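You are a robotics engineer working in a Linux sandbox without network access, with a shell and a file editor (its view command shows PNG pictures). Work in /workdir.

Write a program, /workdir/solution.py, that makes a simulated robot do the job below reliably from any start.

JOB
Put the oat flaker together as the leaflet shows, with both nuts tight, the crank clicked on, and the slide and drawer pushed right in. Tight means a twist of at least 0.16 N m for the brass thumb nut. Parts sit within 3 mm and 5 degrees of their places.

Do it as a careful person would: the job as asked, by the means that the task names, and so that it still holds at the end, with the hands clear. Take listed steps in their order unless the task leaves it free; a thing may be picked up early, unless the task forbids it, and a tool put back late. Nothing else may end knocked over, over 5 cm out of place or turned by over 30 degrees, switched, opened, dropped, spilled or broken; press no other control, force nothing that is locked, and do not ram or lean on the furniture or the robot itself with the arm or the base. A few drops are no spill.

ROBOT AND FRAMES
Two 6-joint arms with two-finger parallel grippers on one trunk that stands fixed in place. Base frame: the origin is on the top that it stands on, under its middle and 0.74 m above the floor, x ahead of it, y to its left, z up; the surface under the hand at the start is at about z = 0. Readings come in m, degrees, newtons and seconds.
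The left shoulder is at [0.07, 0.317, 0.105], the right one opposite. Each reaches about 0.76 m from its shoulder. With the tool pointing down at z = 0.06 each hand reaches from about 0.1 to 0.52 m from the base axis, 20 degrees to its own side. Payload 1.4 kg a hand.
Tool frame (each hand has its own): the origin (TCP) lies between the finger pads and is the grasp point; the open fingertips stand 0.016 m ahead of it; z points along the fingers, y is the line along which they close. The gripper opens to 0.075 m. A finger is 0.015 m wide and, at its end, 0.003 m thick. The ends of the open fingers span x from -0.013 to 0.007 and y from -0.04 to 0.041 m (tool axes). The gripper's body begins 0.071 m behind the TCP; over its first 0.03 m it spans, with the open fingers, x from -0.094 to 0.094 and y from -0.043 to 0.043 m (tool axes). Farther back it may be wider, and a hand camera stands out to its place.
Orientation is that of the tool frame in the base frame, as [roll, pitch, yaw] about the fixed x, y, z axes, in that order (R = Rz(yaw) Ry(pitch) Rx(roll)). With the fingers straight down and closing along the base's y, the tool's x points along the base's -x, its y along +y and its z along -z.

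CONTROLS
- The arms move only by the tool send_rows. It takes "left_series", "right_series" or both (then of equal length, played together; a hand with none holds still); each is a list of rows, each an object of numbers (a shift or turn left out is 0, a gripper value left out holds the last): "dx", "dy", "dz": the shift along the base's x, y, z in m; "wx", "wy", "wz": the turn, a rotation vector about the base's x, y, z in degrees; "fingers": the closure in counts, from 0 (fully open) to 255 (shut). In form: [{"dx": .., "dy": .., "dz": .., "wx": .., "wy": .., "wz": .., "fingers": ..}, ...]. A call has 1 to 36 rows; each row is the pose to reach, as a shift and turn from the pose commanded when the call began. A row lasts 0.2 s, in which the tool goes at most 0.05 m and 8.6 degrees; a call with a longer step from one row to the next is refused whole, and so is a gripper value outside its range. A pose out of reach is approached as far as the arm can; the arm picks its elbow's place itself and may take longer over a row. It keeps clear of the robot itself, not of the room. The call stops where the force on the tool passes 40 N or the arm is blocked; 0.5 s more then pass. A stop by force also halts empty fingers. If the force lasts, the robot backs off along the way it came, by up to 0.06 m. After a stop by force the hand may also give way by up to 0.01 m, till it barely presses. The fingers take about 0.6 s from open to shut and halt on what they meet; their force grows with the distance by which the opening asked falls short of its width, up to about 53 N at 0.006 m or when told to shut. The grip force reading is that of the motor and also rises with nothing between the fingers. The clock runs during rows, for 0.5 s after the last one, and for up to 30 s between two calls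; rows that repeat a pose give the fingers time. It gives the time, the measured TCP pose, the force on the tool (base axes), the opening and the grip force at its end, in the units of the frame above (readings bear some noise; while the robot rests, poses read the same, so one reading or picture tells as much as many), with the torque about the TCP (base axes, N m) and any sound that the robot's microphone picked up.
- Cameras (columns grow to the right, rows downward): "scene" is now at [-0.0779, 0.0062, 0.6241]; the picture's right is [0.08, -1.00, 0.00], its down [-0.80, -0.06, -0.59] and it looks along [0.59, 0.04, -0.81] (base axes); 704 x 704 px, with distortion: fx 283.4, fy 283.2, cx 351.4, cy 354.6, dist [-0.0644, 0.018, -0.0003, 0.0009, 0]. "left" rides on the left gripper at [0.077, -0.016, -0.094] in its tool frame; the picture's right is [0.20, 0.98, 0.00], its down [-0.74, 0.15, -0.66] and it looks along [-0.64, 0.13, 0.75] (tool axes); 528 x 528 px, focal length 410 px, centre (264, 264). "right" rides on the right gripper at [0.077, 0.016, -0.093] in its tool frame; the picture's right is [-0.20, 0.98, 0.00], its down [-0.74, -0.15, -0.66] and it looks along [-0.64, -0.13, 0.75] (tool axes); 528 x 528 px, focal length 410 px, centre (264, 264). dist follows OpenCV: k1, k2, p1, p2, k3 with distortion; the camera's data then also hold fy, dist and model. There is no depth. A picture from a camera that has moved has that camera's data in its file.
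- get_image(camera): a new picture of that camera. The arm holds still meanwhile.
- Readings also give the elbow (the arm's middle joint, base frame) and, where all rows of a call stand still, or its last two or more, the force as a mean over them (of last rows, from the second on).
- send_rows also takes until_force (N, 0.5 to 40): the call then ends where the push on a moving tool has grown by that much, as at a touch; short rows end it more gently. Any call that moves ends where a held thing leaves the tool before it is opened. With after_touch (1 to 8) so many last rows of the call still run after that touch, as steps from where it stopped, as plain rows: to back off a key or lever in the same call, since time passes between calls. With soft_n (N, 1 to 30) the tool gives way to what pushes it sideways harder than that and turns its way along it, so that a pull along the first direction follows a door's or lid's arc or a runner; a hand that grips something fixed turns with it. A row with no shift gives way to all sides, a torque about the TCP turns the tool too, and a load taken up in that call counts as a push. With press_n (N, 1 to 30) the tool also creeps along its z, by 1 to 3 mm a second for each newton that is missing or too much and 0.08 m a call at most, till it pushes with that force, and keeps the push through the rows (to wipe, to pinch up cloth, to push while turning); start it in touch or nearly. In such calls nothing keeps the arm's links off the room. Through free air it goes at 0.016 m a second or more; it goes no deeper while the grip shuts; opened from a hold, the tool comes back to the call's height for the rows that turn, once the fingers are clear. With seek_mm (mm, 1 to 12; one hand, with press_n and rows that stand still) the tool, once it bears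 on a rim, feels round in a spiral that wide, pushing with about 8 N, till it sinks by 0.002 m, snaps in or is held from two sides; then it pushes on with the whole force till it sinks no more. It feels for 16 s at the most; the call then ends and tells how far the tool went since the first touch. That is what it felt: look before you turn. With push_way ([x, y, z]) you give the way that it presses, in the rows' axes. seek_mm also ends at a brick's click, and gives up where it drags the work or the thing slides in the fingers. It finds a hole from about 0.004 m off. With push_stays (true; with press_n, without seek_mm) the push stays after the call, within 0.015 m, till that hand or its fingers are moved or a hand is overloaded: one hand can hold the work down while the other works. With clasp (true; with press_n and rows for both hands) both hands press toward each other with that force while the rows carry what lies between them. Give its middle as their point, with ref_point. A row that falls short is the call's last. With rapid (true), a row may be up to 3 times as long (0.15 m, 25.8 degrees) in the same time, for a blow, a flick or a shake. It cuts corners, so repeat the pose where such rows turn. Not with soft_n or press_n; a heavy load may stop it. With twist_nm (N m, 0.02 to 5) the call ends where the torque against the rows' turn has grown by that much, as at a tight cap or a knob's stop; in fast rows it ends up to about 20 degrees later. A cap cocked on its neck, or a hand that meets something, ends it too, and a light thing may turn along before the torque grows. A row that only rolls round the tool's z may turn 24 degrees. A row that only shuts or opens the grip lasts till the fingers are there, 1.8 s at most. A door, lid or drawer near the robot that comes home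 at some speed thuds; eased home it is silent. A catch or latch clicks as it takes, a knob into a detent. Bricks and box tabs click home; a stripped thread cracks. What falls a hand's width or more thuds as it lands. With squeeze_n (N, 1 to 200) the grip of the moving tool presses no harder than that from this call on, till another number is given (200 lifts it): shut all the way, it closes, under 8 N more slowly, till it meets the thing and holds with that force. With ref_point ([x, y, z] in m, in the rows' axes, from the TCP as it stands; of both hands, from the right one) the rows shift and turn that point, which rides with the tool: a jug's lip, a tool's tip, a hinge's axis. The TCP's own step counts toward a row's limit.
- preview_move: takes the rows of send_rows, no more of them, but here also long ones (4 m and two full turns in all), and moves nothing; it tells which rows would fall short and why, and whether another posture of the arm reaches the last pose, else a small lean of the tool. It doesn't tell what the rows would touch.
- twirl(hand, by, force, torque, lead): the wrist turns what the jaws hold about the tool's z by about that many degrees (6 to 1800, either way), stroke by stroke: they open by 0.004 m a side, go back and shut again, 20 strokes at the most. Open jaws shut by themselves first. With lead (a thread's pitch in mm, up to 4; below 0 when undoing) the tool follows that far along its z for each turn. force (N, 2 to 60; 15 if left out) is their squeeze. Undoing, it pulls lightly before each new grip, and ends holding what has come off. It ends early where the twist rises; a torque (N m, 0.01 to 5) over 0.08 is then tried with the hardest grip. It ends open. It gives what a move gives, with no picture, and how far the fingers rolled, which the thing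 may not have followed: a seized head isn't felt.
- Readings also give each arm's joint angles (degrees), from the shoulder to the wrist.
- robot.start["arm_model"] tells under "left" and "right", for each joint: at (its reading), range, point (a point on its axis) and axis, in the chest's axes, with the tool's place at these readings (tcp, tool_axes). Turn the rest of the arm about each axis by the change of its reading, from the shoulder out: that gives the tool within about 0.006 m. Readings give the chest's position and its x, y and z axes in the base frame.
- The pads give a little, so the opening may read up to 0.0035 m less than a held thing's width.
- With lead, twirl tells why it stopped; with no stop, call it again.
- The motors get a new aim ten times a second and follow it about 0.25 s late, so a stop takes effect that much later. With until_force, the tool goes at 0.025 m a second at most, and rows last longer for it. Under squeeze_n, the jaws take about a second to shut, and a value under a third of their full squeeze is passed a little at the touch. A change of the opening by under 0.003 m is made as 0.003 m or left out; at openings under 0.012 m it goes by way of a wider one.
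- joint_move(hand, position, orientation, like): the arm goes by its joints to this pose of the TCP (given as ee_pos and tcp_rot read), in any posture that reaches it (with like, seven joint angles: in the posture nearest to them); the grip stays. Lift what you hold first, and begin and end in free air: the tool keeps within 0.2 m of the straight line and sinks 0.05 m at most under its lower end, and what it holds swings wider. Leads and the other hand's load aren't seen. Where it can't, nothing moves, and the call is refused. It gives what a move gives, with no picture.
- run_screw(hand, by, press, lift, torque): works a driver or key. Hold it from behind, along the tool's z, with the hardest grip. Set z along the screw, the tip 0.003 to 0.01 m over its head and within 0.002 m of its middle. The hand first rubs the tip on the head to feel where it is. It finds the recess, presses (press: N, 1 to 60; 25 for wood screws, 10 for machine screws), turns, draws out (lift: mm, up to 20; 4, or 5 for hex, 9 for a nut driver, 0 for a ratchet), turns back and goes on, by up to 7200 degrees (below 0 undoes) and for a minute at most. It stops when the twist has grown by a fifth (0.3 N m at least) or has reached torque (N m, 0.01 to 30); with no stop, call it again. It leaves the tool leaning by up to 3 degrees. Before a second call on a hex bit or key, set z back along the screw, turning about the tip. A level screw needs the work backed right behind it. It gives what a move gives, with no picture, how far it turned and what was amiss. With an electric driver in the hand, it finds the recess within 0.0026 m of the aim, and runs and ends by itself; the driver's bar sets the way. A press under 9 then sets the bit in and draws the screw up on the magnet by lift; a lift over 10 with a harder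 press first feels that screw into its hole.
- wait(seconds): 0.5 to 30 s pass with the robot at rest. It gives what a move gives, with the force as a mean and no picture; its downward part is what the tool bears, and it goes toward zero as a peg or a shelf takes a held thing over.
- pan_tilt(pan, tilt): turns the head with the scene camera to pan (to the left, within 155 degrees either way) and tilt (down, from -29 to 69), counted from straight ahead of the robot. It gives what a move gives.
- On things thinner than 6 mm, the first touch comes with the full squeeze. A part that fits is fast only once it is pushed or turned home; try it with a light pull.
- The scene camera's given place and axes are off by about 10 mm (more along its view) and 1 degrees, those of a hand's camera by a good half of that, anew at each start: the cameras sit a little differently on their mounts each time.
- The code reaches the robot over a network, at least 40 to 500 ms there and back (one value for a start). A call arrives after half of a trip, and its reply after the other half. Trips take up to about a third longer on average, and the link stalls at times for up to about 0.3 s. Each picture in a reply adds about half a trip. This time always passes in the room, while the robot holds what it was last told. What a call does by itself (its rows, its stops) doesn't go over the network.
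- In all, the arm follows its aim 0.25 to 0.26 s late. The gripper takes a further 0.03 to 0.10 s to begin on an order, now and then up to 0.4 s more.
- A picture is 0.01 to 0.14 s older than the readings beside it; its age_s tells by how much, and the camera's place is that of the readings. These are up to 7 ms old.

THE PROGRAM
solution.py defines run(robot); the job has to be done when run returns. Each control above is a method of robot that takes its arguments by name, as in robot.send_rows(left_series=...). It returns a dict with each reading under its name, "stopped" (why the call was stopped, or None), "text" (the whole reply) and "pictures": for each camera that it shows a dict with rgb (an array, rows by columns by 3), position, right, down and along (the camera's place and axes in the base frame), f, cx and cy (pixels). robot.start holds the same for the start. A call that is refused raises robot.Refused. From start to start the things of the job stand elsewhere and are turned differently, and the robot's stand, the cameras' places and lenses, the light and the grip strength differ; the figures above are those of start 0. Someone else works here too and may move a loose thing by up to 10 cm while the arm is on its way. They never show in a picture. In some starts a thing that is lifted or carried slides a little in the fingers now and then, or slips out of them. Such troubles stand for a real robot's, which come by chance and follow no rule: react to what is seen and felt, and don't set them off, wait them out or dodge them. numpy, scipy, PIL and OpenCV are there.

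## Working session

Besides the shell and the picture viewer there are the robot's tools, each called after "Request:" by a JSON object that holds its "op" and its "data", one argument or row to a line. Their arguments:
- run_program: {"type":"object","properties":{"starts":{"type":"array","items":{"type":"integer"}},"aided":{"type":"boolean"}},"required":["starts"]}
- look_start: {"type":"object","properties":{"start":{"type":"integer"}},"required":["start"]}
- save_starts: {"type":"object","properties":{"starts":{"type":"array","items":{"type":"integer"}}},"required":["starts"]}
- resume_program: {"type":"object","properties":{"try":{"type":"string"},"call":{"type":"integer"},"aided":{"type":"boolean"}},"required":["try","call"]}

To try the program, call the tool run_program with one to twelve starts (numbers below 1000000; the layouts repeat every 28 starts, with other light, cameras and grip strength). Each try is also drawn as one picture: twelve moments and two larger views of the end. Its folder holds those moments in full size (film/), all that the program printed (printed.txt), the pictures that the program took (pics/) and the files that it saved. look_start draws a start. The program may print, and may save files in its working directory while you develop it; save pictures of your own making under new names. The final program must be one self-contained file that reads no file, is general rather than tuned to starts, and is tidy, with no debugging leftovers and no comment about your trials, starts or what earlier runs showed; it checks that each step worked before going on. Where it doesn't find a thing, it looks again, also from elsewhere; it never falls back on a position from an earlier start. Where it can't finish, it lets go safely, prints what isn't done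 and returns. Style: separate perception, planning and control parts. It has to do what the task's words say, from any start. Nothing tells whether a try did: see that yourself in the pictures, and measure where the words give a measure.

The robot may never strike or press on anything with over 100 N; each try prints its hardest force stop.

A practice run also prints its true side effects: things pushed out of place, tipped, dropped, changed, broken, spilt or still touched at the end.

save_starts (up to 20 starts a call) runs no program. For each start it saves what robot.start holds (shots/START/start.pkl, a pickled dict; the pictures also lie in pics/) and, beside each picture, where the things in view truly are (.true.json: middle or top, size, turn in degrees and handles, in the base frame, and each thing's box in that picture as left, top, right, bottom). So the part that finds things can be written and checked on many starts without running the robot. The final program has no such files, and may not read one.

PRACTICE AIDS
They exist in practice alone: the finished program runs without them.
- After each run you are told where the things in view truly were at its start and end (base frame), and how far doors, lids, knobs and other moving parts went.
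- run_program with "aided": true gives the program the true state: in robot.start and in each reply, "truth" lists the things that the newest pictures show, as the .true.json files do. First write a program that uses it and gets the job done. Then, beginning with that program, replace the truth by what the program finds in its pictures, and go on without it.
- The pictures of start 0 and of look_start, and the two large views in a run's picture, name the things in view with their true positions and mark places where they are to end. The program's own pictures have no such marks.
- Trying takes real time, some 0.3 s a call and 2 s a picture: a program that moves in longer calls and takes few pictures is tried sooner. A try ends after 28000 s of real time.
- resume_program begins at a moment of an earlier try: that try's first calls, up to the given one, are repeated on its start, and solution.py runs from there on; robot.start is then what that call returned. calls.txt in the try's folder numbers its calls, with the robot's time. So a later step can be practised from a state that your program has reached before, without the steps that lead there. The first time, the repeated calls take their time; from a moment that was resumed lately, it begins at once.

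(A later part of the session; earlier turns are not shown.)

View /workdir/view/s0.png

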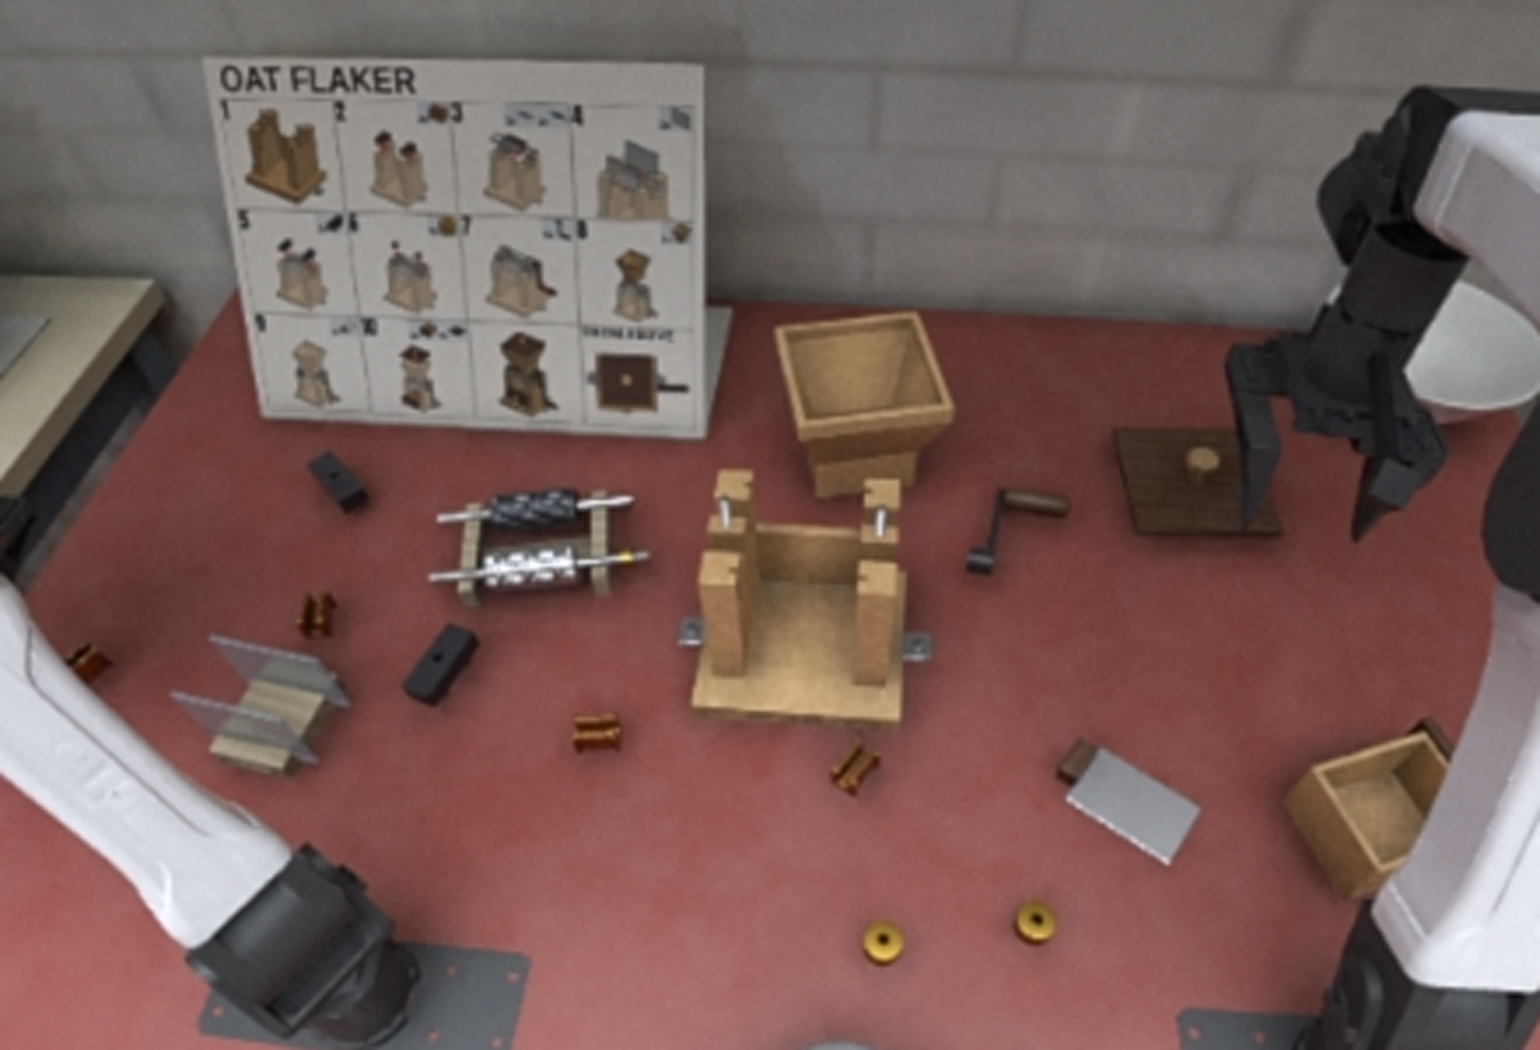

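View /workdir/view/starts0.png

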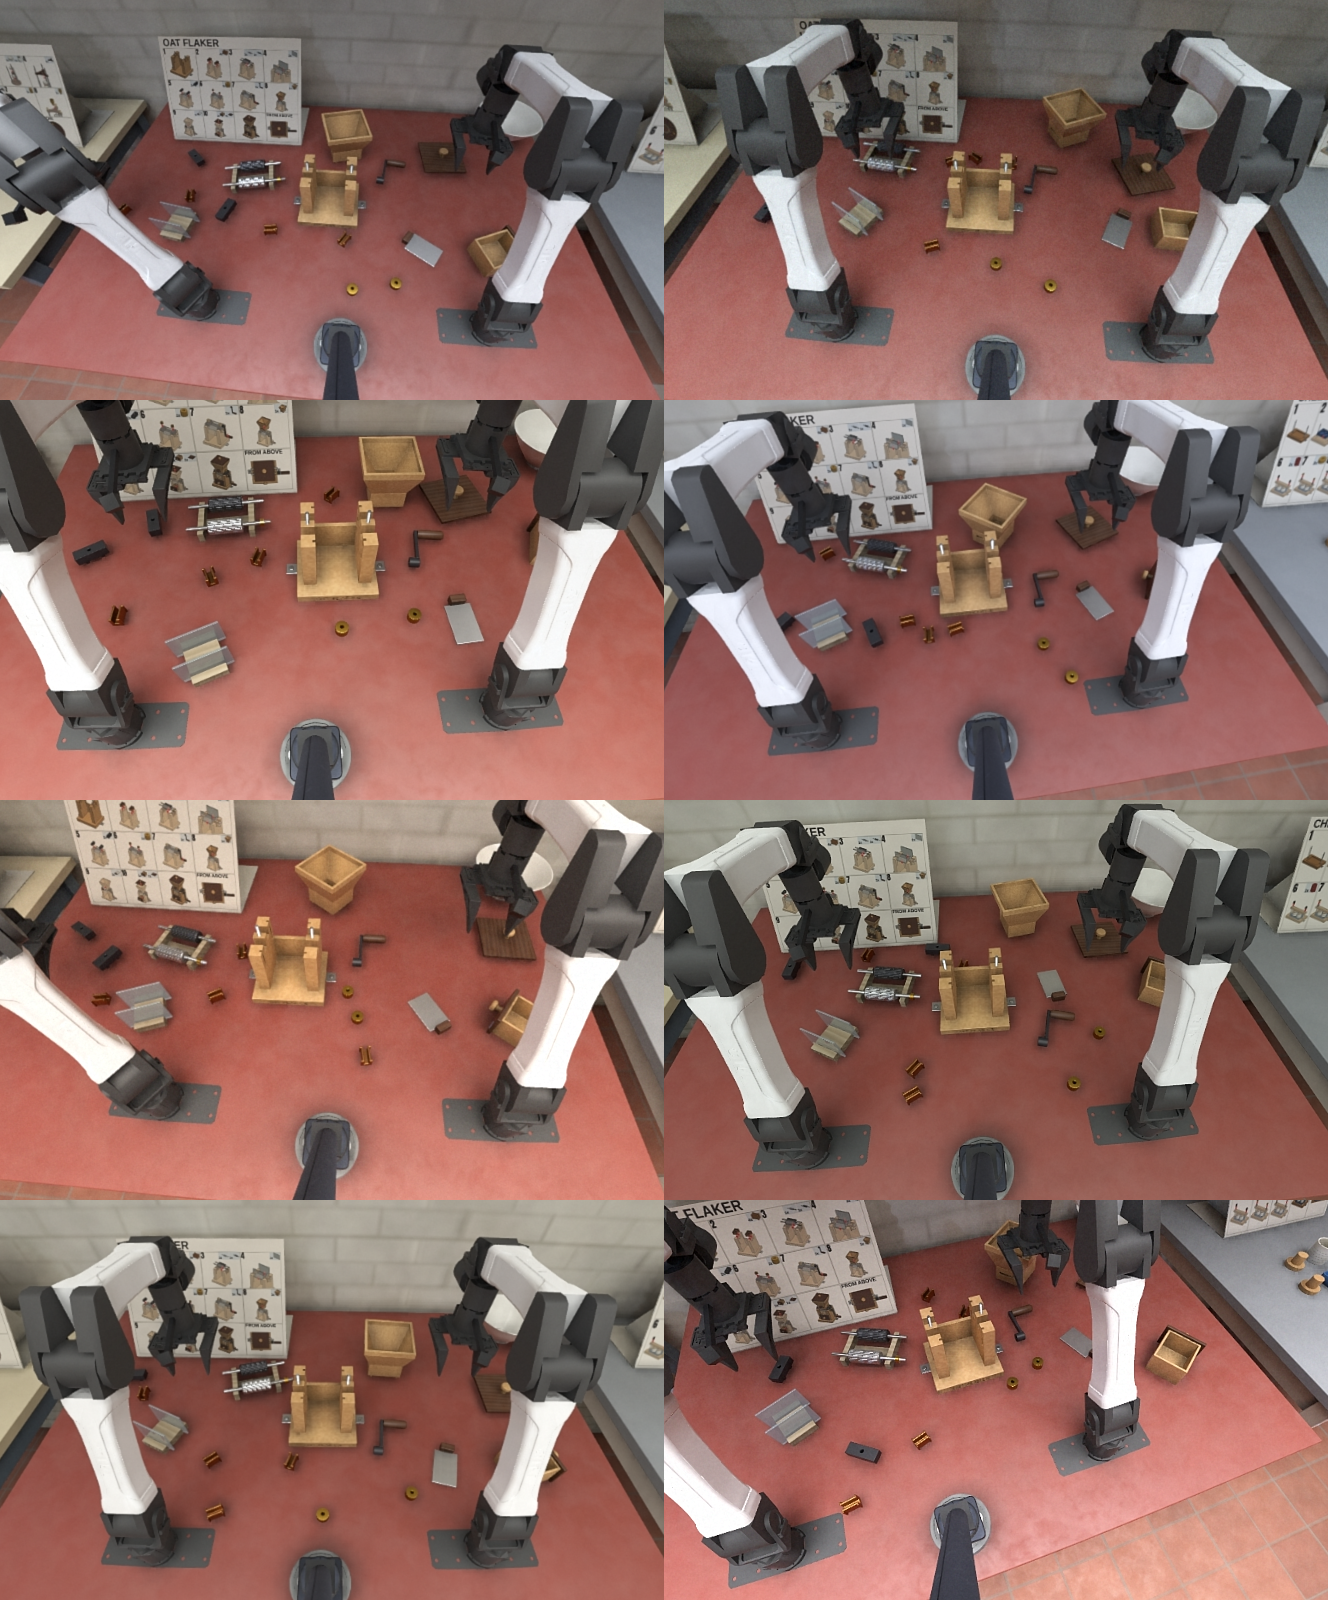

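```bash
cd /workdir && python3 -c "
import json,collections
T=collections.defaultdict(list)
for s in range(28):
    seen=set()
    for c in ['scene','left','right']:
        for t in json.load(open(f'shots/{s}/pics/000_{c}.true.json'))['things']:
            k=(t['name'],tuple(t['centre']))
            if k in seen: continue
            seen.add(k)
            T[t['name']].append((s,t['centre'][0],t['centre'][1],t['yaw']))
for n,l in T.items():
    print(n,len(l))
    print('  ',' '.join(f'{s}:({x:.2f},{y:.2f},{w:.0f})' for s,x,y,w in l))
"
```

```text
bronze bush 105
   0:(0.24,0.01,-32) 0:(0.34,0.43,-167) 0:(0.25,0.19,-81) 0:(0.27,0.60,-26) 1:(0.48,-0.02,-1) 1:(0.48,0.14,-65) 1:(0.49,0.08,53) 1:(0.23,0.15,110) 2:(0.25,0.35,179) 2:(0.38,0.10,162) 2:(0.54,-0.05,138) 2:(0.33,0.19,-159) 3:(0.23,0.10,2) 3:(0.24,0.04,104) 3:(0.50,0.36,-56) 3:(0.27,0.15,-83) 4:(0.17,-0.06,7) 4:(0.41,0.23,-166) 4:(0.26,0.51,101) 4:(0.28,0.26,-60) 5:(0.14,0.12,119) 5:(0.20,0.12,-42) 5:(0.46,0.02,-19) 5:(0.52,0.27,163) 6:(0.23,0.07,162) 6:(0.41,0.45,-173) 6:(0.12,0.20,-66) 6:(0.23,0.24,-50) 7:(0.10,0.18,100) 7:(0.57,-0.07,136) 7:(0.48,-0.14,-36) 7:(0.18,0.03,-70) 8:(0.44,0.12,-43) 8:(0.45,0.47,40) 8:(0.45,-0.14,-96) 8:(0.38,0.41,69) 9:(0.43,-0.01,15) 9:(0.30,0.28,-137) 9:(0.15,0.25,-170) 10:(0.41,0.34,-59) 10:(0.23,0.10,179) 10:(0.48,-0.04,-59) 10:(0.20,0.00,48) 11:(0.31,0.02,-19) 11:(0.22,0.16,-131) 11:(0.31,0.29,97) 11:(0.19,-0.08,166) 12:(0.10,0.07,-95) 12:(0.47,-0.13,-31) 12:(0.23,0.14,89) 12:(0.23,0.07,81) 13:(0.22,0.04,91) 13:(0.29,0.15,-124) 13:(0.27,0.38,135) 13:(0.44,-0.02,-45) 14:(0.22,0.02,155) 14:(0.20,0.10,-105) 14:(0.52,0.11,-46) 14:(0.54,0.03,53) 15:(0.20,0.22,31) 15:(0.56,-0.07,-51) 15:(0.43,-0.09,68) 16:(0.16,0.15,32) 16:(0.25,0.21,-108) 16:(0.47,0.04,79) 16:(0.46,0.41,-159) 17:(0.15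,0.21,77) 17:(0.20,0.07,133) 17:(0.10,0.02,116) 17:(0.28,0.29,-68) 18:(0.09,0.14,165) 18:(0.34,0.38,108) 18:(0.32,0.29,-48) 18:(0.35,0.08,-24) 19:(0.29,0.18,-137) 19:(0.19,0.13,37) 19:(0.25,0.26,-39) 20:(0.22,-0.12,156) 20:(0.12,0.10,-62) 20:(0.17,0.00,-38) 20:(0.49,-0.01,157) 21:(0.49,-0.01,-85) 21:(0.24,0.11,73) 21:(0.42,0.47,54) 22:(0.20,-0.06,-176) 22:(0.23,-0.01,175) 22:(0.25,0.18,-107) 22:(0.52,0.22,-124) 23:(0.23,-0.11,-114) 23:(0.14,0.43,101) 24:(0.15,0.09,61) 24:(0.18,0.23,-120) 24:(0.21,-0.00,134) 24:(0.50,0.14,-130) 25:(0.25,-0.05,-43) 25:(0.12,0.15,42) 25:(0.14,0.03,1) 26:(0.23,0.06,-57) 26:(0.48,0.43,124) 26:(0.47,-0.04,42) 26:(0.12,-0.11,48) 27:(0.33,0.03,-128) 27:(0.23,0.31,21) 27:(0.26,0.15,-111) 27:(0.49,0.37,51)
long roller 28
   0:(0.39,0.26,-168) 1:(0.44,0.31,172) 2:(0.45,0.16,-175) 3:(0.43,0.23,160) 4:(0.38,0.37,165) 5:(0.38,0.20,170) 6:(0.43,0.16,-165) 7:(0.41,0.10,155) 8:(0.39,0.26,160) 9:(0.40,0.28,-160) 10:(0.45,0.15,-174) 11:(0.45,0.14,177) 12:(0.40,0.06,-145) 13:(0.43,0.16,-180) 14:(0.40,0.23,-151) 15:(0.45,0.13,178) 16:(0.43,0.17,-169) 17:(0.43,0.15,-147) 18:(0.45,0.14,174) 19:(0.40,0.27,-180) 20:(0.44,0.19,-169) 21:(0.43,0.24,163) 22:(0.38,0.20,166) 23:(0.39,0.30,-176) 24:(0.39,0.36,-163) 25:(0.42,0.26,-153) 26:(0.41,0.27,155) 27:(0.44,0.15,-166)
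short roller 28
   0:(0.45,0.28,12) 1:(0.51,0.30,-8) 2:(0.51,0.17,5) 3:(0.49,0.22,-20) 4:(0.44,0.36,-15) 5:(0.44,0.20,-10) 6:(0.49,0.18,15) 7:(0.47,0.08,-25) 8:(0.45,0.24,-20) 9:(0.46,0.31,20) 10:(0.52,0.16,6) 11:(0.51,0.14,-3) 12:(0.45,0.10,35) 13:(0.49,0.17,0) 14:(0.45,0.26,29) 15:(0.51,0.14,-2) 16:(0.49,0.19,11) 17:(0.48,0.19,33) 18:(0.51,0.14,-6) 19:(0.47,0.28,0) 20:(0.50,0.21,12) 21:(0.49,0.23,-17) 22:(0.44,0.19,-14) 23:(0.45,0.31,5) 24:(0.45,0.38,17) 25:(0.48,0.29,27) 26:(0.47,0.24,-25) 27:(0.50,0.17,14)
clear guard 56
   0:(0.22,0.43,-99) 0:(0.27,0.42,-99) 1:(0.27,0.34,-120) 1:(0.31,0.31,-120) 2:(0.14,0.17,-67) 2:(0.19,0.19,-67) 3:(0.25,0.31,-68) 3:(0.29,0.33,-68) 4:(0.21,0.38,-70) 4:(0.26,0.40,-70) 5:(0.25,0.31,-116) 5:(0.30,0.29,-116) 6:(0.28,0.37,-114) 6:(0.32,0.35,-114) 7:(0.28,0.26,-66) 7:(0.32,0.28,-66) 8:(0.24,0.26,-60) 8:(0.28,0.29,-60) 9:(0.25,0.40,-111) 9:(0.30,0.39,-111) 10:(0.33,0.24,-79) 10:(0.38,0.25,-79) 11:(0.33,0.19,-107) 11:(0.37,0.18,-107) 12:(0.36,0.30,-79) 12:(0.41,0.31,-79) 13:(0.19,0.23,-121) 13:(0.23,0.20,-121) 14:(0.23,0.28,-73) 14:(0.27,0.29,-73) 15:(0.29,0.32,-105) 15:(0.33,0.30,-105) 16:(0.35,0.32,-90) 16:(0.40,0.32,-90) 17:(0.38,0.34,-91) 17:(0.42,0.34,-91) 18:(0.23,0.15,-100) 18:(0.28,0.15,-100) 19:(0.26,0.36,-88) 19:(0.31,0.36,-88) 20:(0.24,0.24,-82) 20:(0.28,0.24,-82) 21:(0.25,0.38,-60) 21:(0.29,0.40,-60) 22:(0.27,0.35,-102) 22:(0.31,0.34,-102) 23:(0.21,0.34,-98) 23:(0.25,0.33,-98) 24:(0.17,0.45,-98) 24:(0.21,0.45,-98) 25:(0.34,0.46,-121) 25:(0.39,0.44,-121) 26:(0.25,0.23,-67) 26:(0.29,0.25,-67) 27:(0.22,0.24,-96) 27:(0.27,0.23,-96)
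bearing clamp 46
   0:(0.47,0.47,-42) 0:(0.30,0.32,73) 1:(0.29,0.55,78) 2:(0.47,0.33,-74) 2:(0.40,0.44,29) 3:(0.29,0.43,-130) 3:(0.25,0.22,113) 4:(0.37,0.54,-116) 4:(0.45,0.64,-30) 5:(0.52,0.09,-7) 5:(0.49,0.46,-92) 6:(0.47,0.50,-176) 7:(0.45,0.29,-116) 7:(0.19,0.14,-34) 8:(0.29,0.40,-78) 9:(0.45,0.46,14) 9:(0.14,0.49,-150) 10:(0.50,0.34,158) 11:(0.49,0.30,40) 11:(0.09,0.14,100) 12:(0.19,0.23,-107) 12:(0.49,0.36,-132) 13:(0.34,0.29,112) 13:(0.40,0.36,110) 14:(0.46,0.48,-67) 14:(0.36,0.47,-175) 15:(0.50,0.46,-173) 16:(0.26,0.35,135) 17:(0.25,0.37,-103) 17:(0.25,0.52,-96) 18:(0.48,0.31,81) 18:(0.41,0.35,26) 19:(0.50,0.15,16) 19:(0.39,0.49,-114) 20:(0.32,0.15,37) 20:(0.38,0.43,40) 21:(0.25,0.52,118) 21:(0.27,0.19,-168) 22:(0.38,0.40,-144) 24:(0.31,0.55,-88) 25:(0.26,0.22,-49) 25:(0.19,0.49,-28) 26:(0.12,0.18,-15) 26:(0.29,0.42,124) 27:(0.31,0.34,-153) 27:(0.50,0.45,128)
oat hopper 28
   0:(0.54,0.02,-166) 1:(0.60,-0.17,-155) 2:(0.55,-0.17,90) 3:(0.51,-0.07,-128) 4:(0.59,0.03,141) 5:(0.61,-0.13,101) 6:(0.52,-0.16,-5) 7:(0.57,-0.32,-139) 8:(0.59,-0.25,-78) 9:(0.60,0.06,45) 10:(0.49,-0.17,150) 11:(0.61,-0.17,150) 12:(0.59,-0.15,-119) 13:(0.49,-0.30,-173) 14:(0.61,-0.09,-157) 15:(0.52,-0.21,-176) 16:(0.46,-0.17,-173) 17:(0.51,-0.29,100) 18:(0.57,-0.19,-120) 19:(0.56,-0.12,-142) 20:(0.49,-0.14,-156) 21:(0.55,-0.13,-166) 22:(0.54,-0.03,-169) 23:(0.56,-0.11,-63) 24:(0.62,0.10,168) 25:(0.62,-0.09,6) 26:(0.56,-0.15,-165) 27:(0.57,-0.16,173)
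feed slide 28
   0:(0.23,-0.18,147) 1:(0.30,-0.27,64) 2:(0.22,-0.28,95) 3:(0.28,-0.28,111) 4:(0.27,-0.20,-59) 5:(0.39,-0.19,-82) 6:(0.23,-0.27,75) 7:(0.30,-0.38,-65) 8:(0.38,-0.26,-100) 9:(0.28,-0.23,54) 10:(0.21,-0.38,-71) 11:(0.40,-0.39,-144) 12:(0.34,-0.34,100) 13:(0.20,-0.32,-57) 14:(0.30,-0.32,-170) 15:(0.35,-0.27,-58) 16:(0.32,-0.31,51) 17:(0.21,-0.31,70) 18:(0.27,-0.37,31) 19:(0.25,-0.28,160) 20:(0.25,-0.35,-37) 21:(0.33,-0.28,106) 22:(0.39,-0.33,54) 23:(0.43,-0.24,-84) 24:(0.42,-0.18,-14) 25:(0.29,-0.21,73) 26:(0.32,-0.26,-84) 27:(0.24,-0.34,170)
hopper lid 28
   0:(0.54,-0.27,-86) 1:(0.47,-0.35,15) 2:(0.52,-0.33,-76) 3:(0.51,-0.33,-69) 4:(0.48,-0.40,178) 5:(0.53,-0.35,-87) 6:(0.43,-0.46,-90) 7:(0.46,-0.54,-58) 8:(0.47,-0.44,-170) 9:(0.51,-0.23,66) 10:(0.47,-0.37,-93) 11:(0.59,-0.44,-69) 12:(0.58,-0.34,-35) 13:(0.44,-0.52,-17) 14:(0.48,-0.37,-90) 15:(0.48,-0.43,-89) 16:(0.56,-0.34,-79) 17:(0.42,-0.46,109) 18:(0.53,-0.43,-116) 19:(0.55,-0.28,-95) 20:(0.48,-0.47,2) 21:(0.59,-0.35,-12) 22:(0.59,-0.29,-117) 23:(0.43,-0.38,76) 24:(0.64,-0.18,-29) 25:(0.59,-0.29,-69) 26:(0.46,-0.45,107) 27:(0.47,-0.39,98)
flake drawer 28
   0:(0.23,-0.36,21) 1:(0.29,-0.40,-6) 2:(0.39,-0.50,70) 3:(0.28,-0.46,150) 4:(0.25,-0.36,143) 5:(0.37,-0.45,60) 6:(0.23,-0.45,15) 7:(0.19,-0.56,34) 8:(0.29,-0.43,-138) 9:(0.31,-0.39,5) 10:(0.26,-0.54,-48) 11:(0.19,-0.48,145) 12:(0.38,-0.51,-126) 13:(0.14,-0.48,83) 14:(0.17,-0.42,47) 15:(0.32,-0.42,29) 16:(0.28,-0.44,-98) 17:(0.22,-0.46,128) 18:(0.36,-0.58,154) 19:(0.25,-0.50,86) 20:(0.33,-0.51,171) 21:(0.23,-0.41,-67) 22:(0.19,-0.41,-139) 23:(0.25,-0.38,-161) 24:(0.36,-0.32,-60) 25:(0.39,-0.37,77) 26:(0.20,-0.41,-61) 27:(0.16,-0.48,-11)
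brass thumb nut 55
   0:(0.12,-0.02,84) 0:(0.14,-0.12,13) 1:(0.20,0.01,67) 1:(0.16,-0.10,-155) 2:(0.21,-0.05,-133) 2:(0.23,-0.18,75) 3:(0.18,-0.14,-107) 3:(0.10,-0.18,-73) 4:(0.31,-0.02,177) 4:(0.25,-0.05,-76) 5:(0.25,-0.27,-16) 5:(0.14,-0.18,-161) 6:(0.12,-0.00,-150) 6:(0.16,-0.18,-147) 7:(0.25,-0.18,-26) 7:(0.28,-0.26,108) 8:(0.24,-0.24,-57) 8:(0.19,-0.23,-80) 9:(0.19,0.10,-28) 9:(0.19,0.00,96) 10:(0.09,-0.09,-55) 10:(0.28,-0.11,71) 11:(0.20,-0.23,-34) 11:(0.23,-0.18,-16) 12:(0.15,-0.18,10) 13:(0.21,-0.16,-56) 13:(0.16,-0.24,-135) 14:(0.19,-0.06,87) 14:(0.11,-0.17,59) 15:(0.15,-0.11,104) 15:(0.13,-0.19,-50) 16:(0.19,-0.18,128) 16:(0.16,-0.23,-99) 17:(0.17,-0.17,46) 17:(0.27,-0.17,-64) 18:(0.23,-0.09,-36) 18:(0.18,-0.17,74) 19:(0.23,-0.17,-159) 19:(0.11,-0.19,137) 20:(0.21,-0.17,-75) 20:(0.13,-0.14,37) 21:(0.16,-0.03,-28) 21:(0.19,-0.16,-112) 22:(0.23,-0.12,-152) 22:(0.24,-0.16,83) 23:(0.15,-0.01,-178) 23:(0.07,-0.07,72) 24:(0.22,0.10,-40) 24:(0.23,-0.16,-100) 25:(0.22,-0.12,106) 25:(0.14,-0.16,23) 26:(0.31,-0.15,-99) 26:(0.19,-0.24,19) 27:(0.26,-0.21,-62) 27:(0.22,-0.16,125)
flaker crank 14
   1:(0.43,-0.09,-8) 6:(0.30,-0.15,-6) 8:(0.31,-0.17,6) 9:(0.28,-0.03,-25) 10:(0.33,-0.20,-2) 12:(0.29,-0.25,-9) 15:(0.33,-0.15,-14) 16:(0.31,-0.20,3) 19:(0.40,-0.15,19) 21:(0.28,-0.17,-25) 22:(0.39,-0.18,-6) 23:(0.34,-0.14,-5) 24:(0.36,-0.07,0) 25:(0.33,-0.12,-5)
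slotted block 2
   15:(0.31,0.31,-105) 23:(0.23,0.33,-98)
roller rest 1
   23:(0.42,0.31,-85)
leaflet 1
   23:(0.63,0.38,-89)
```

Request:
{"op": "look_start", "data": {
  "start": 1
}}

```text
t: 0.0
left_ee_pos: [0.3971, 0.2958, 0.1156]
left_tcp_rot: [-179.5, -0.7, 180.0]
left_ft_force: [-0.1, 0.0, -0.9]
left_wrist_torque: [-0.04, 0.02, 0.01]
left_width: 0.075
left_finger_force: 0.1
left_joint angles: [0.4, 25.2, 0.0, 76.0, 79.5, 89.5, 0.5]
left_elbow: [0.192, 0.2991, 0.3442]
right_ee_pos: [0.3967, -0.296, 0.1209]
right_tcp_rot: [179.7, -1.8, -179.9]
right_ft_force: [-0.3, -0.5, 0.3]
right_wrist_torque: [0.02, 0.01, 0.01]
right_width: 0.075
right_finger_force: 0.1
right_joint angles: [0.5, 26.2, 0.0, 73.5, 82.1, 89.7, 0.3]
right_elbow: [0.1969, -0.2988, 0.3419]
chest position: [0.0001, 0.0001, 0.1051]
chest axes: [[1.0, 0.0, 0.0], [0.0, 1.0, 0.0], [0.0, 0.0, 1.0]]
head pan, tilt: [3.8, 53.4]
pictures: runs/003_start1/pics/000_scene.png, runs/003_start1/pics/000_right.png, runs/003_start1/pics/000_left.png
```

```bash
mkdir -p /workdir/dev && cd /workdir && cat > dev/kin.py <<'EOF'
import numpy as np
from scipy.spatial.transform import Rotation as Rot

def rpy(v): return Rot.from_euler('xyz', v, degrees=True).as_matrix()
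def rotv(v): return Rot.from_rotvec(np.asarray(v, float)).as_matrix()
def logr(R): return Rot.from_matrix(R).as_rotvec()
def Rz(d): return rotv([0, 0, np.radians(d)])
def Ry(d): return rotv([0, np.radians(d), 0])
def Rx(d): return rotv([np.radians(d), 0, 0])
DOWN = np.diag([-1., 1, -1])

class Kin:
    def __init__(s, m, chest):
        idx = [0, 1, 3, 4, 5, 6]
        s.q0 = np.radians(np.array(m['at'])[idx])
        s.lim = np.radians(np.array(m['range'])[idx])
        s.pt = np.array(m['point'])[idx] + chest
        s.ax = np.array(m['axis'])[idx]
        s.ax /= np.linalg.norm(s.ax, axis=1)[:, None]
        s.p0 = np.array(m['tcp']) + chest
        s.R0 = np.array(m['tool_axes']).T
    def fk(s, q, full=False):
        R = np.eye(3); t = np.zeros(3); pts = []; axs = []
        for i in range(6):
            pts.append(R @ s.pt[i] + t); axs.append(R @ s.ax[i])
            Ri = rotv(s.ax[i] * (q[i] - s.q0[i]))
            t = R @ (s.pt[i] - Ri @ s.pt[i]) + t
            R = R @ Ri
        p = R @ s.p0 + t
        if full: return p, R @ s.R0, np.array(pts), np.array(axs)
        return p, R @ s.R0
    def ik(s, p, R, q=None):
        q = s.q0.copy() if q is None else q.copy()
        for _ in range(60):
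            pc, Rc, pts, axs = s.fk(q, True)
            e = np.r_[p - pc, 0.3 * logr(R @ Rc.T)]
            if np.linalg.norm(e) < 1e-5: break
            J = np.vstack([np.cross(axs, pc - pts).T, 0.3 * axs.T])
            dq = np.linalg.solve(J.T @ J + 1e-4 * np.eye(6), J.T @ e)
            q = q + dq * min(1, 0.4 / np.abs(dq).max())
        margin = np.degrees(np.minimum(q - s.lim[:, 0], s.lim[:, 1] - q).min())
        return q, (margin if np.linalg.norm(e) < 1e-3 else -999)
EOF
cat > /tmp/t.py <<'EOF'
import sys; sys.path.insert(0,'/workdir/dev')
from kin import *
import pickle
d=pickle.load(open('/workdir/shots/1/start.pkl','rb'))
K=Kin(d['arm_model']['left'],np.array(d['chest position']))
print(K.fk(K.q0), rpy(d['left_tcp_rot']))
print('rows z, columns r; min outward tilt that is reachable (deg)')
for z in [0.01,0.05,0.1,0.12,0.15,0.18,0.2,0.22,0.25,0.28,0.3,0.35]:
    row=[]
    for r in [0.1,0.15,0.2,0.25,0.3,0.35,0.4,0.45,0.5,0.55,0.6,0.65]:
        ok=[t for t in range(-40,95,5) if K.ik(np.array([0.06+r,0.3,z]),Ry(-t)@DOWN)[1]>1]
        row.append(f'{min(ok):3d}..{max(ok):2d}' if ok else '   -   ')
    print(z,' '.join(row))
EOF
python3 /tmp/t.py
```

```text
(array([0.3973, 0.2958, 0.1157]), array([[-9.999e-01, -4.000e-04, -1.260e-02],
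       [-3.000e-04,  1.000e+00, -8.200e-03],
       [ 1.260e-02, -8.200e-03, -9.999e-01]])) [[-9.99925370e-01 -1.06612091e-04 -1.22165356e-02]
 [ 1.22460635e-16  9.99961923e-01 -8.72653550e-03]
 [ 1.22170008e-02 -8.72588423e-03 -9.99887296e-01]]
rows z, columns r; min outward tilt that is reachable (deg)
0.01 -40..35 -40..45 -40..50 -35..55 -25..65 -20..75 -10..80   0..80  10..85  20..90  30..90  45..90
0.05 -40..40 -40..50 -35..60 -30..65 -20..70 -15..80  -5..85   5..85  15..90  25..90  35..90  45..90
0.1 -25..50 -25..55 -20..70 -15..75 -10..80  -5..90   0..90  10..90  20..90  30..90  40..90  50..90
0.12 -15..50 -15..60 -15..70 -10..80  -5..85   0..90   5..90  10..90  20..90  30..90  40..90  50..90
0.15   5..55  -5..65  -5..75  -5..90   0..90   5..90  10..90  15..90  25..90  35..90  45..90  55..90
0.18  20..60  10..70   5..80   5..90   5..90  10..90  15..90  20..90  30..90  40..90  50..90  60..90
0.2  25..65  15..75  10..85  10..90  10..90  15..90  20..90  25..90  30..90  40..90  50..90  60..90
0.22  35..70  20..75  15..85  15..90  15..90  15..90  20..90  25..90  35..90  45..90  55..90  65..90
0.25  40..75  30..80  25..90  20..90  20..90  25..90  25..90  30..90  40..90  50..90  60..90  65..90
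0.28  45..80  35..90  30..90  30..90  30..90  30..90  30..90  40..90  45..90  55..90  60..90  70..90
0.3  50..85  40..90  35..90  30..90  30..90  35..90  35..90  40..90  50..90  55..90  65..90  75..90
0.35  60..90  50..90  45..90  45..90  40..90  45..90  45..90  50..90  60..90  65..90  75..90  85..90
```

```bash
cd /workdir && cat > dev/basic.py <<'EOF'
class Arm:
    def __init__(s, robot, side):
        s.r = robot; s.side = side; s.last = robot.start
        s.kin = Kin(robot.start['arm_model'][side], np.array(robot.start['chest position']))
    @property
    def p(s): return np.array(s.last[s.side + '_ee_pos'])
    @property
    def R(s): return rpy(s.last[s.side + '_tcp_rot'])
    def rel(s, d, w=(0, 0, 0), fingers=None, step=0.04, astep=7.5, hold=0, **kw):
        d = np.asarray(d, float); w = np.asarray(w, float)
        n = max(1, int(np.ceil(max(np.linalg.norm(d) / step, np.linalg.norm(w) / astep))))
        rows = []
        for i in list(range(1, n + 1)) + [n] * hold:
            row = dict(zip(['dx', 'dy', 'dz', 'wx', 'wy', 'wz'], map(float, np.r_[d, w] * i / n)))
            if fingers is not None: row['fingers'] = fingers
            rows.append(row)
        s.last = s.r.send_rows(**{s.side + '_series': rows}, **kw)
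        return s.last
    def go(s, p, R, **kw):
        return s.rel(np.array(p) - s.p, np.degrees(logr(R @ s.R.T)), **kw)
    def cam_pose(s, c, target, up=None):
        """tool pose that puts the camera at c, looking at target"""
        sg = 1 if s.side == 'left' else -1
        Rc = np.array([[sg*.2, .98, 0], [-.74, sg*.15, -.66], [-.64, sg*.13, .75]]).T
        u, _, vt = np.linalg.svd(Rc); Rc = u @ vt
        a = np.array(target, float) - c; a /= np.linalg.norm(a)
        dn = np.array([0, 0, 1.]) if up is None else np.array(up, float)
        dn = dn - a * (a @ dn); dn /= np.linalg.norm(dn)
        W = np.array([np.cross(dn, a), dn, a]).T
        R = W @ Rc.T
        return np.array(c) - R @ np.array([.077, -sg*.016, -.094]), R
EOF
cat dev/kin.py dev/basic.py > solution.py; cat >> solution.py <<'EOF'

def run(robot):
    import os, sys
    print(os.getcwd(), sys.version, [k for k in dir(robot) if not k.startswith('_')])
    print(robot.start['truth'])
    L = Arm(robot, 'left')
    print(L.rel([0,0,0.08],[0,-15,0])['text'])
    for c, t in [((0.40,0.35,0.20),(0.66,0.35,0.10)), ((0.48,0.46,0.2),(0.66,0.46,0.16)),((0.48,0.35,0.2),(0.66,0.35,0.16)),((0.48,0.24,0.2),(0.66,0.24,0.16)),((0.48,0.24,0.17),(0.64,0.24,0.07)),((0.48,0.35,0.17),(0.64,0.35,0.07)),((0.48,0.46,0.17),(0.64,0.46,0.07))]:
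        p, R = L.cam_pose(c, t)
        print(p, L.kin.ik(p,R)[1])
        r = L.go(p, R)
        print(r['text'], list(r['pictures']))
        r = robot.get_image(camera='left')
        print(r['text'], r.get('truth'))
EOF
```

```text
(no output)
```

Request:
{"op": "run_program", "data": {
  "starts": [0],
  "aided": true
}}

```text
start 0: the program ran to its end; ended at 12 s after 15 calls; force stops 0; side effects: oat flaker leaflet is still touched; picture: runs/004_start0/film.png
truly, at the start (base frame, m): bronze bush middle [0.239, 0.005, 0.011], turned -32.0 degrees; bronze bush middle [0.336, 0.433, 0.011], turned -167.0 degrees; bronze bush middle [0.25, 0.19, 0.011], turned -81.0 degrees; bronze bush middle [0.273, 0.601, 0.011], turned -26.0 degrees; long roller middle [0.386, 0.261, 0.024], turned -168.0 degrees; short roller middle [0.446, 0.28, 0.024], turned 12.0 degrees; clear guard middle [0.22, 0.431, 0.035], turned -99.0 degrees; bearing clamp middle [0.472, 0.466, 0.012], turned -42.0 degrees; clear guard middle [0.267, 0.423, 0.035], turned -99.0 degrees; bearing clamp middle [0.296, 0.317, 0.012], turned 73.0 degrees; oat hopper middle [0.539, 0.021, 0.056], turned -166.0 degrees; feed slide middle [0.234, -0.181, 0.009], turned 147.0 degrees; hopper lid middle [0.536, -0.271, 0.02], turned -86.0 degrees; flake drawer middle [0.227, -0.362, 0.029], turned 21.0 degrees; brass thumb nut middle [0.119, -0.019, 0.008], turned 84.0 degrees; brass thumb nut middle [0.139, -0.115, 0.008], turned 13.0 degrees
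truly, at the end (base frame, m): bronze bush middle [0.239, 0.005, 0.011], turned -32.0 degrees; bronze bush middle [0.25, 0.19, 0.011], turned -81.0 degrees; bronze bush middle [0.273, 0.601, 0.011], turned -26.0 degrees; long roller middle [0.386, 0.261, 0.024], turned -168.0 degrees; short roller middle [0.446, 0.28, 0.024], turned 12.0 degrees; clear guard middle [0.22, 0.431, 0.035], turned -99.0 degrees; clear guard middle [0.267, 0.423, 0.035], turned -99.0 degrees; bearing clamp middle [0.296, 0.317, 0.012], turned 73.0 degrees; oat hopper middle [0.539, 0.021, 0.056], turned -166.0 degrees; feed slide middle [0.234, -0.181, 0.009], turned 147.0 degrees; hopper lid middle [0.536, -0.271, 0.02], turned -86.0 degrees; flake drawer middle [0.227, -0.362, 0.029], turned 21.0 degrees; brass thumb nut middle [0.119, -0.019, 0.008], turned 84.0 degrees; brass thumb nut middle [0.139, -0.115, 0.008], turned 13.0 degrees; flaker crank middle [0.463, -0.117, 0.01], turned -9.0 degrees; leaflet middle [0.659, 0.37, 0.133], turned -90.0 degrees
 [{'name': 'bronze bush', 'centre': [0.239, 0.005, 0.011], 'size': [0.031, 0.022, 0.022], 'yaw': -32.0, 'tilt': 0, 'foot_top_z': [0.0, 0.022]}, {'name': 'bronze bush', 'centre': [0.336, 0.433, 0.011], 'size': [0.031, 0.022, 0.022], 'yaw': -167.0, 'tilt': 0, 'foot_top_z': [0.0, 0.022]}, {'name': 'bronze bush', 'centre': [0.25, 0.19, 0.011], 'size': [0.031, 0.022, 0.022], 'yaw': -81.0, 'tilt': 0, 'foot_top_z': [0.0, 0.022]}, {'name': 'bronze bush', 'centre': [0.273, 0.601, 0.011], 'size': [0.031, 0.022, 0.022], 'yaw': -26.0, 'tilt': 0, 'foot_top_z': [0.0, 0.022]}, {'name': 'long roller', 'centre': [0.386, 0.261, 0.024], 'size': [0.03, 0.03, 0.172], 'yaw': -168.0, 'tilt': 90, 'foot_top_z': [0.006, 0.042]}, {'name': 'short roller', 'centre':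 [0.446, 0.28, 0.024], 'size': [0.03, 0.03, 0.16], 'yaw': 12.0, 'tilt': 90, 'foot_top_z': [0.006, 0.042]}, {'name': 'clear guard', 'centre': [0.22, 0.431, 0.035], 'size': [0.087, 0.004, 0.06], 'yaw': -99.0, 'tilt': 0, 'foot_top_z': [0.005, 0.065], 'handles': [[0.22, 0.431, 0.055]]}, {'name': 'bearing clamp', 'centre': [0.472, 0.466, 0.012], 'size': [0.024, 0.062, 0.024], 'yaw': -42.0, 'tilt': 0, 'foot_top_z': [0.0, 0.025]}, {'name': 'clear guard', 'centre': [0.267, 0.423, 0.035], 'size': [0.087, 0.004, 0.06], 'yaw': -99.0, 'tilt': 0, 'foot_top_z': [0.005, 0.065], 'handles': [[0.267, 0.423, 0.055]]}, {'name': 'bearing clamp', 'centre': [0.296, 0.317, 0.012], 'size': [0.024, 0.062, 0.024], 'yaw': 73.0, 'tilt': 0, 'foot_top_z': [0.0, 0.025]}, {'name': 'oat hopper', 'centre': [0.539, 0.021, 0.056], 'size': [0.12, 0.12, 0.112], 'yaw': -166.0, 'tilt': 0, 'foot_top_z': [0.0, 0.112], 'handles': [[0.525, 0.076, 0.105]]}, {'name': 'feed slide', 'centre': [0.234, -0.181, 0.009], 'size': [0.051, 0.094, 0.018], 'yaw': 147.0, 'tilt': 0, 'foot_top_z': [0.0, 0.018], 'handles': [[0.255, -0.149, 0.011]]}, {'name': 'hopper lid', 'centre': [0.536, -0.271, 0.02], 'size': [0.122, 0.122, 0.039], 'yaw': -86.0, 'tilt': 0, 'foot_top_z': [0.0, 0.039], 'handles': [[0.536, -0.271, 0.034]]}, {'name': 'flake drawer', 'centre': [0.227, -0.362, 0.029], 'size': [0.092, 0.12, 0.057], 'yaw': 21.0, 'tilt': 0, 'foot_top_z': [0.0, 0.057], 'handles': [[0.247, -0.414, 0.03]]}, {'name': 'brass thumb nut', 'centre': [0.119, -0.019, 0.008], 'size': [0.024, 0.023, 0.016], 'yaw': 84.0, 'tilt': 0, 'foot_top_z': [0.0, 0.016]}, {'name': 'brass thumb nut', 'centre': [0.139, -0.115, 0.008], 'size': [0.024, 0.023, 0.016], 'yaw': 13.0, 'tilt': 0, 'foot_top_z': [0.0, 0.016]}]
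```

```bash
cd /workdir/runs/004_start0 && ls -R . && cut -c1-250 printed.txt | head -80; cat calls.txt | cut -c1-200
```

```text
.:
calls.txt
film
film.png
pics
printed.txt
solution.py

./film:
00_0s.png
01_0s.png
02_5s.png
03_5s.png
04_5s.png
05_5s.png
06_10s.png
07_10s.png
08_10s.png
09_10s.png
10_12s.png
11_12s.png

./pics:
000_left.json
000_left.png
000_right.json
000_right.png
000_scene.json
000_scene.png
003_left.json
003_left.png
006_left.json
006_left.png
008_left.json
008_left.png
010_left.json
010_left.png
012_left.json
012_left.png
014_left.json
014_left.png
017_left.json
017_left.png
/workdir/runs/004_start0 3.13.15 (main, Aug  5 2026, 12:25:43) [GCC 15.3.0] ['Refused', 'start']
[{'name': 'bronze bush', 'centre': [0.239, 0.005, 0.011], 'size': [0.031, 0.022, 0.022], 'yaw': -32.0, 'tilt': 0, 'foot_top_z': [0.0, 0.022]}, {'name': 'bronze bush', 'centre': [0.336, 0.433, 0.011], 'size': [0.031, 0.022, 0.022], 'yaw': -167.0, 'til
t: 1.0
left_ee_pos: [0.1995, 0.6247, 0.1834]
left_tcp_rot: [179.9, 14.1, -179.5]
left_ft_force: [-0.9, -3.2, -2.8]
left_wrist_torque: [0.03, 0.0, 0.03]
left_width: 0.075
left_finger_force: 0.0
left_joint angles: [-66.4, 18.9, 0.0, 67.8, 87.4, 77.1, -65.3]
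left_elbow: [0.1022, 0.3969, 0.3551]
right_ee_pos: [0.3976, -0.2955, 0.1208]
right_tcp_rot: [179.6, -1.6, -180.0]
right_ft_force: [-0.4, 0.2, 0.2]
right_wrist_torque: [-0.01, -0.03, 0.01]
right_width: 0.075
right_finger_force: 0.0
right_joint angles: [0.5, 26.2, 0.0, 73.5, 81.9, 89.6, 0.5]
right_elbow: [0.1968, -0.299, 0.342]
left joints allow a turn about the tool's z of: [50.0, -10.0]
chest position: [-0.0, -0.0001, 0.105]
chest axes: [[1.0, 0.0, 0.0], [0.0, 1.0, 0.0], [0.0, 0.0, 1.0]]
head pan, tilt: [4.3, 53.7]
[0.51345575 0.35031556 0.15364601] 29.770912517417226
t: 3.8
left_ee_pos: [0.515, 0.3476, 0.1612]
left_tcp_rot: [173.5, 28.1, 166.3]
left_ft_force: [-6.6, -1.2, -3.1]
left_wrist_torque: [-0.01, -0.06, -0.05]
left_width: 0.075
left_finger_force: 0.1
left_joint angles: [-5.3, 24.9, 0.0, 67.9, 58.5, 87.4, -16.7]
left_elbow: [0.1901, 0.312, 0.3449]
right_ee_pos: [0.3976, -0.2955, 0.1208]
right_tcp_rot: [179.6, -1.6, 179.9]
right_ft_force: [-0.5, 0.6, -0.4]
right_wrist_torque: [-0.03, 0.02, -0.02]
right_width: 0.075
right_finger_force: 0.1
right_joint angles: [0.5, 26.2, 0.0, 73.5, 81.9, 89.6, 0.5]
right_elbow: [0.1968, -0.299, 0.342]
left joints allow a turn about the tool's z of: [100.0, -140.0]
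chest position: [-0.0, -0.0001, 0.105]
chest axes: [[1.0, 0.0, 0.0], [0.0, 1.0, 0.0], [0.0, 0.0, 1.0]]
head pan, tilt: [4.3, 53.7] []
taken [{'name': 'bronze bush', 'centre': [0.239, 0.005, 0.011], 'size': [0.031, 0.022, 0.022], 'yaw': -32.0, 'tilt': 0, 'foot_top_z': [0.0, 0.022]}, {'name': 'bronze bush', 'centre': [0.336, 0.433, 0.011], 'size': [0.031, 0.022, 0.022], 'yaw': -167.0
[0.59906551 0.46031556 0.17094308] -999
t: 5.4
left_ee_pos: [0.5955, 0.4565, 0.1765]
left_tcp_rot: [170.3, 36.3, 165.8]
left_ft_force: [-4.7, -2.1, -1.2]
left_wrist_torque: [0.04, -0.08, 0.01]
left_width: 0.075
left_finger_force: 0.0
left_joint angles: [-17.1, 53.2, 0.0, 19.3, 71.1, 80.8, -25.1]
left_elbow: [0.281, 0.3678, 0.263]
left hand out of reach, approached as far as the arm can: row 4 (row 4: the arm can't take that pose from this posture; short by 0.008 m and 0.0 degrees)
right_ee_pos: [0.3976, -0.2955, 0.1208]
right_tcp_rot: [179.6, -1.6, 179.9]
right_ft_force: [0.1, 0.1, -0.4]
right_wrist_torque: [-0.01, -0.01, -0.01]
right_width: 0.075
right_finger_force: 0.0
right_joint angles: [0.5, 26.2, 0.0, 73.5, 81.9, 89.6, 0.5]
right_elbow: [0.1968, -0.299, 0.342]
left joints allow a turn about the tool's z of: [10.0, 0.0]
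chest position: [-0.0, -0.0001, 0.105]
chest axes: [[1.0, 0.0, 0.0], [0.0, 1.0, 0.0], [0.0, 0.0, 1.0]]
head pan, tilt: [4.3, 53.7] []
taken [{'name': 'bronze bush', 'centre': [0.239, 0.005, 0.011], 'size': [0.031, 0.022, 0.022], 'yaw': -32.0, 'tilt': 0, 'foot_top_z': [0.0, 0.022]}, {'name': 'bronze bush', 'centre': [0.336, 0.433, 0.011], 'size': [0.031, 0.022, 0.022], 'yaw': -167.0
[0.59906551 0.35031556 0.17094308] 27.23489012763885
t: 6.7
left_ee_pos: [0.594, 0.3504, 0.1517]
left_tcp_rot: [173.7, 32.6, 166.2]
left_ft_force: [3.6, 0.6, 0.9]
left_wrist_torque: [-0.06, 0.07, -0.01]
left_width: 0.075
left_finger_force: 0.0
left_joint angles: [-5.4, 43.5, 0.0, 41.7, 61.8, 85.9, -16.1]
left_elbow: [0.261, 0.319, 0.2961]
1 1.0 s send_rows
2 3.8 s send_rows
3 3.9 s get_image
4 5.4 s send_rows
5 5.5 s get_image
6 6.7 s send_rows
7 6.8 s get_image
8 8.0 s send_rows
9 8.1 s get_image
10 9.2 s send_rows
11 9.2 s get_image
12 10.3 s send_rows
13 10.4 s get_image
14 11.6 s send_rows
15 11.6 s get_image
```

View /workdir/runs/004_start0/film.png

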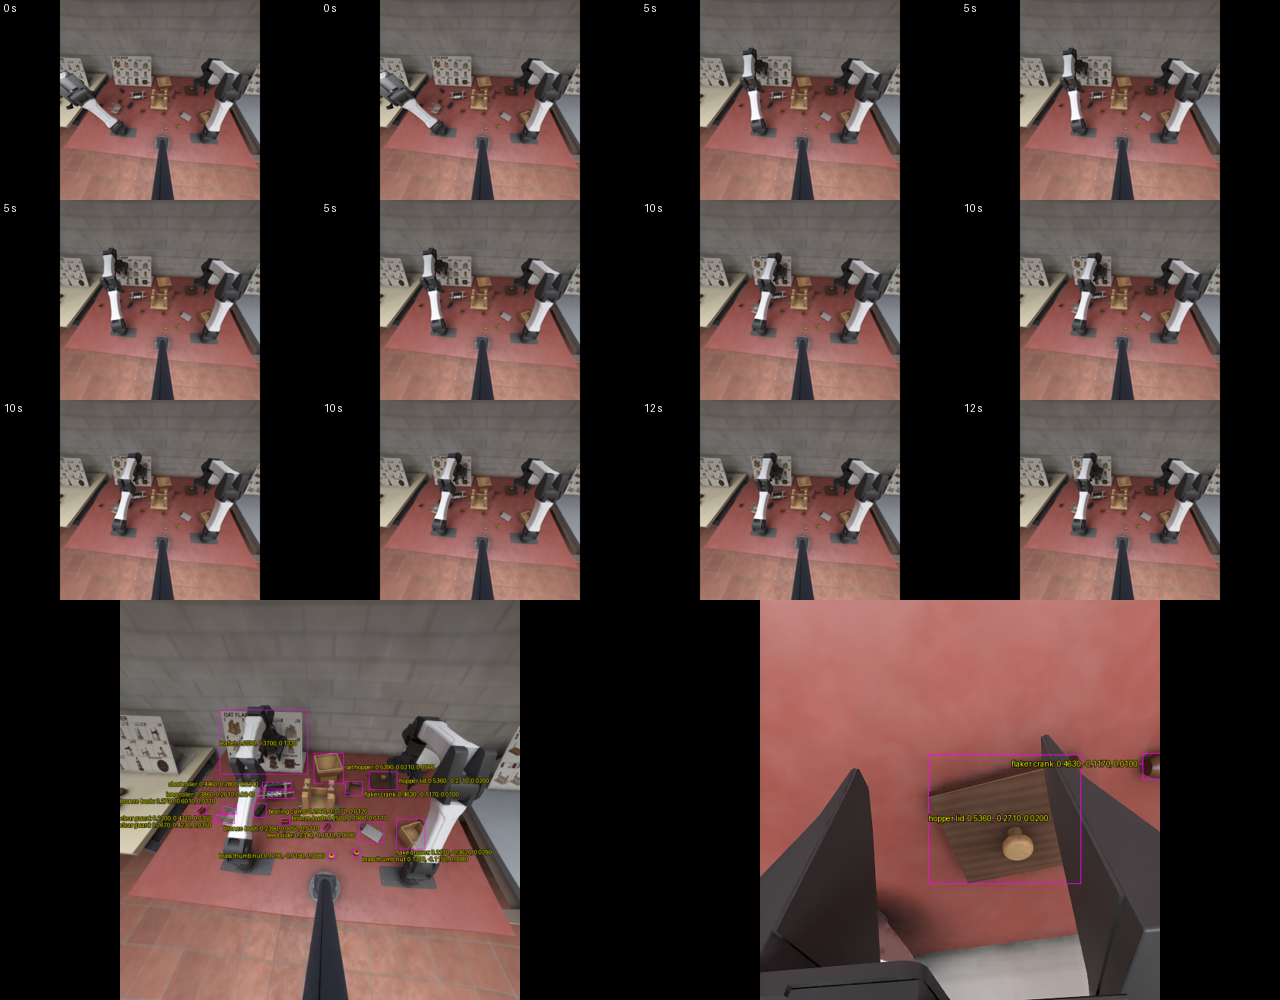

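```bash
cd /workdir && cat > dev/sheet.py <<'EOF'
"""contact sheet: sheet.py out.png cols scale files..."""
import sys, cv2, numpy as np, os
out, cols, sc = sys.argv[1], int(sys.argv[2]), float(sys.argv[3])
ims = []
for f in sys.argv[4:]:
    im = cv2.imread(f)
    if f.endswith(('left.png', 'right.png')): im = im[::-1, ::-1].copy()
    im = cv2.resize(im, (int(528*sc), int(528*sc*im.shape[0]/im.shape[1])), interpolation=cv2.INTER_CUBIC if sc > 1 else cv2.INTER_AREA)
    cv2.putText(im, os.path.basename(f)[:-4], (4, 16), 0, 0.5, (0, 255, 255), 1)
    ims.append(im)
h = max(i.shape[0] for i in ims)
ims = [np.vstack([i, np.zeros((h-i.shape[0],)+i.shape[1:], np.uint8)]) for i in ims]
while len(ims) % cols: ims.append(np.zeros_like(ims[0]))
cv2.imwrite(out, np.vstack([np.hstack(ims[i:i+cols]) for i in range(0, len(ims), cols)]))
EOF
python3 dev/sheet.py view/a.png 3 1.15 runs/004_start0/pics/0{06,08,10,17,14,12}_left.png
```

```text
(no output)
```

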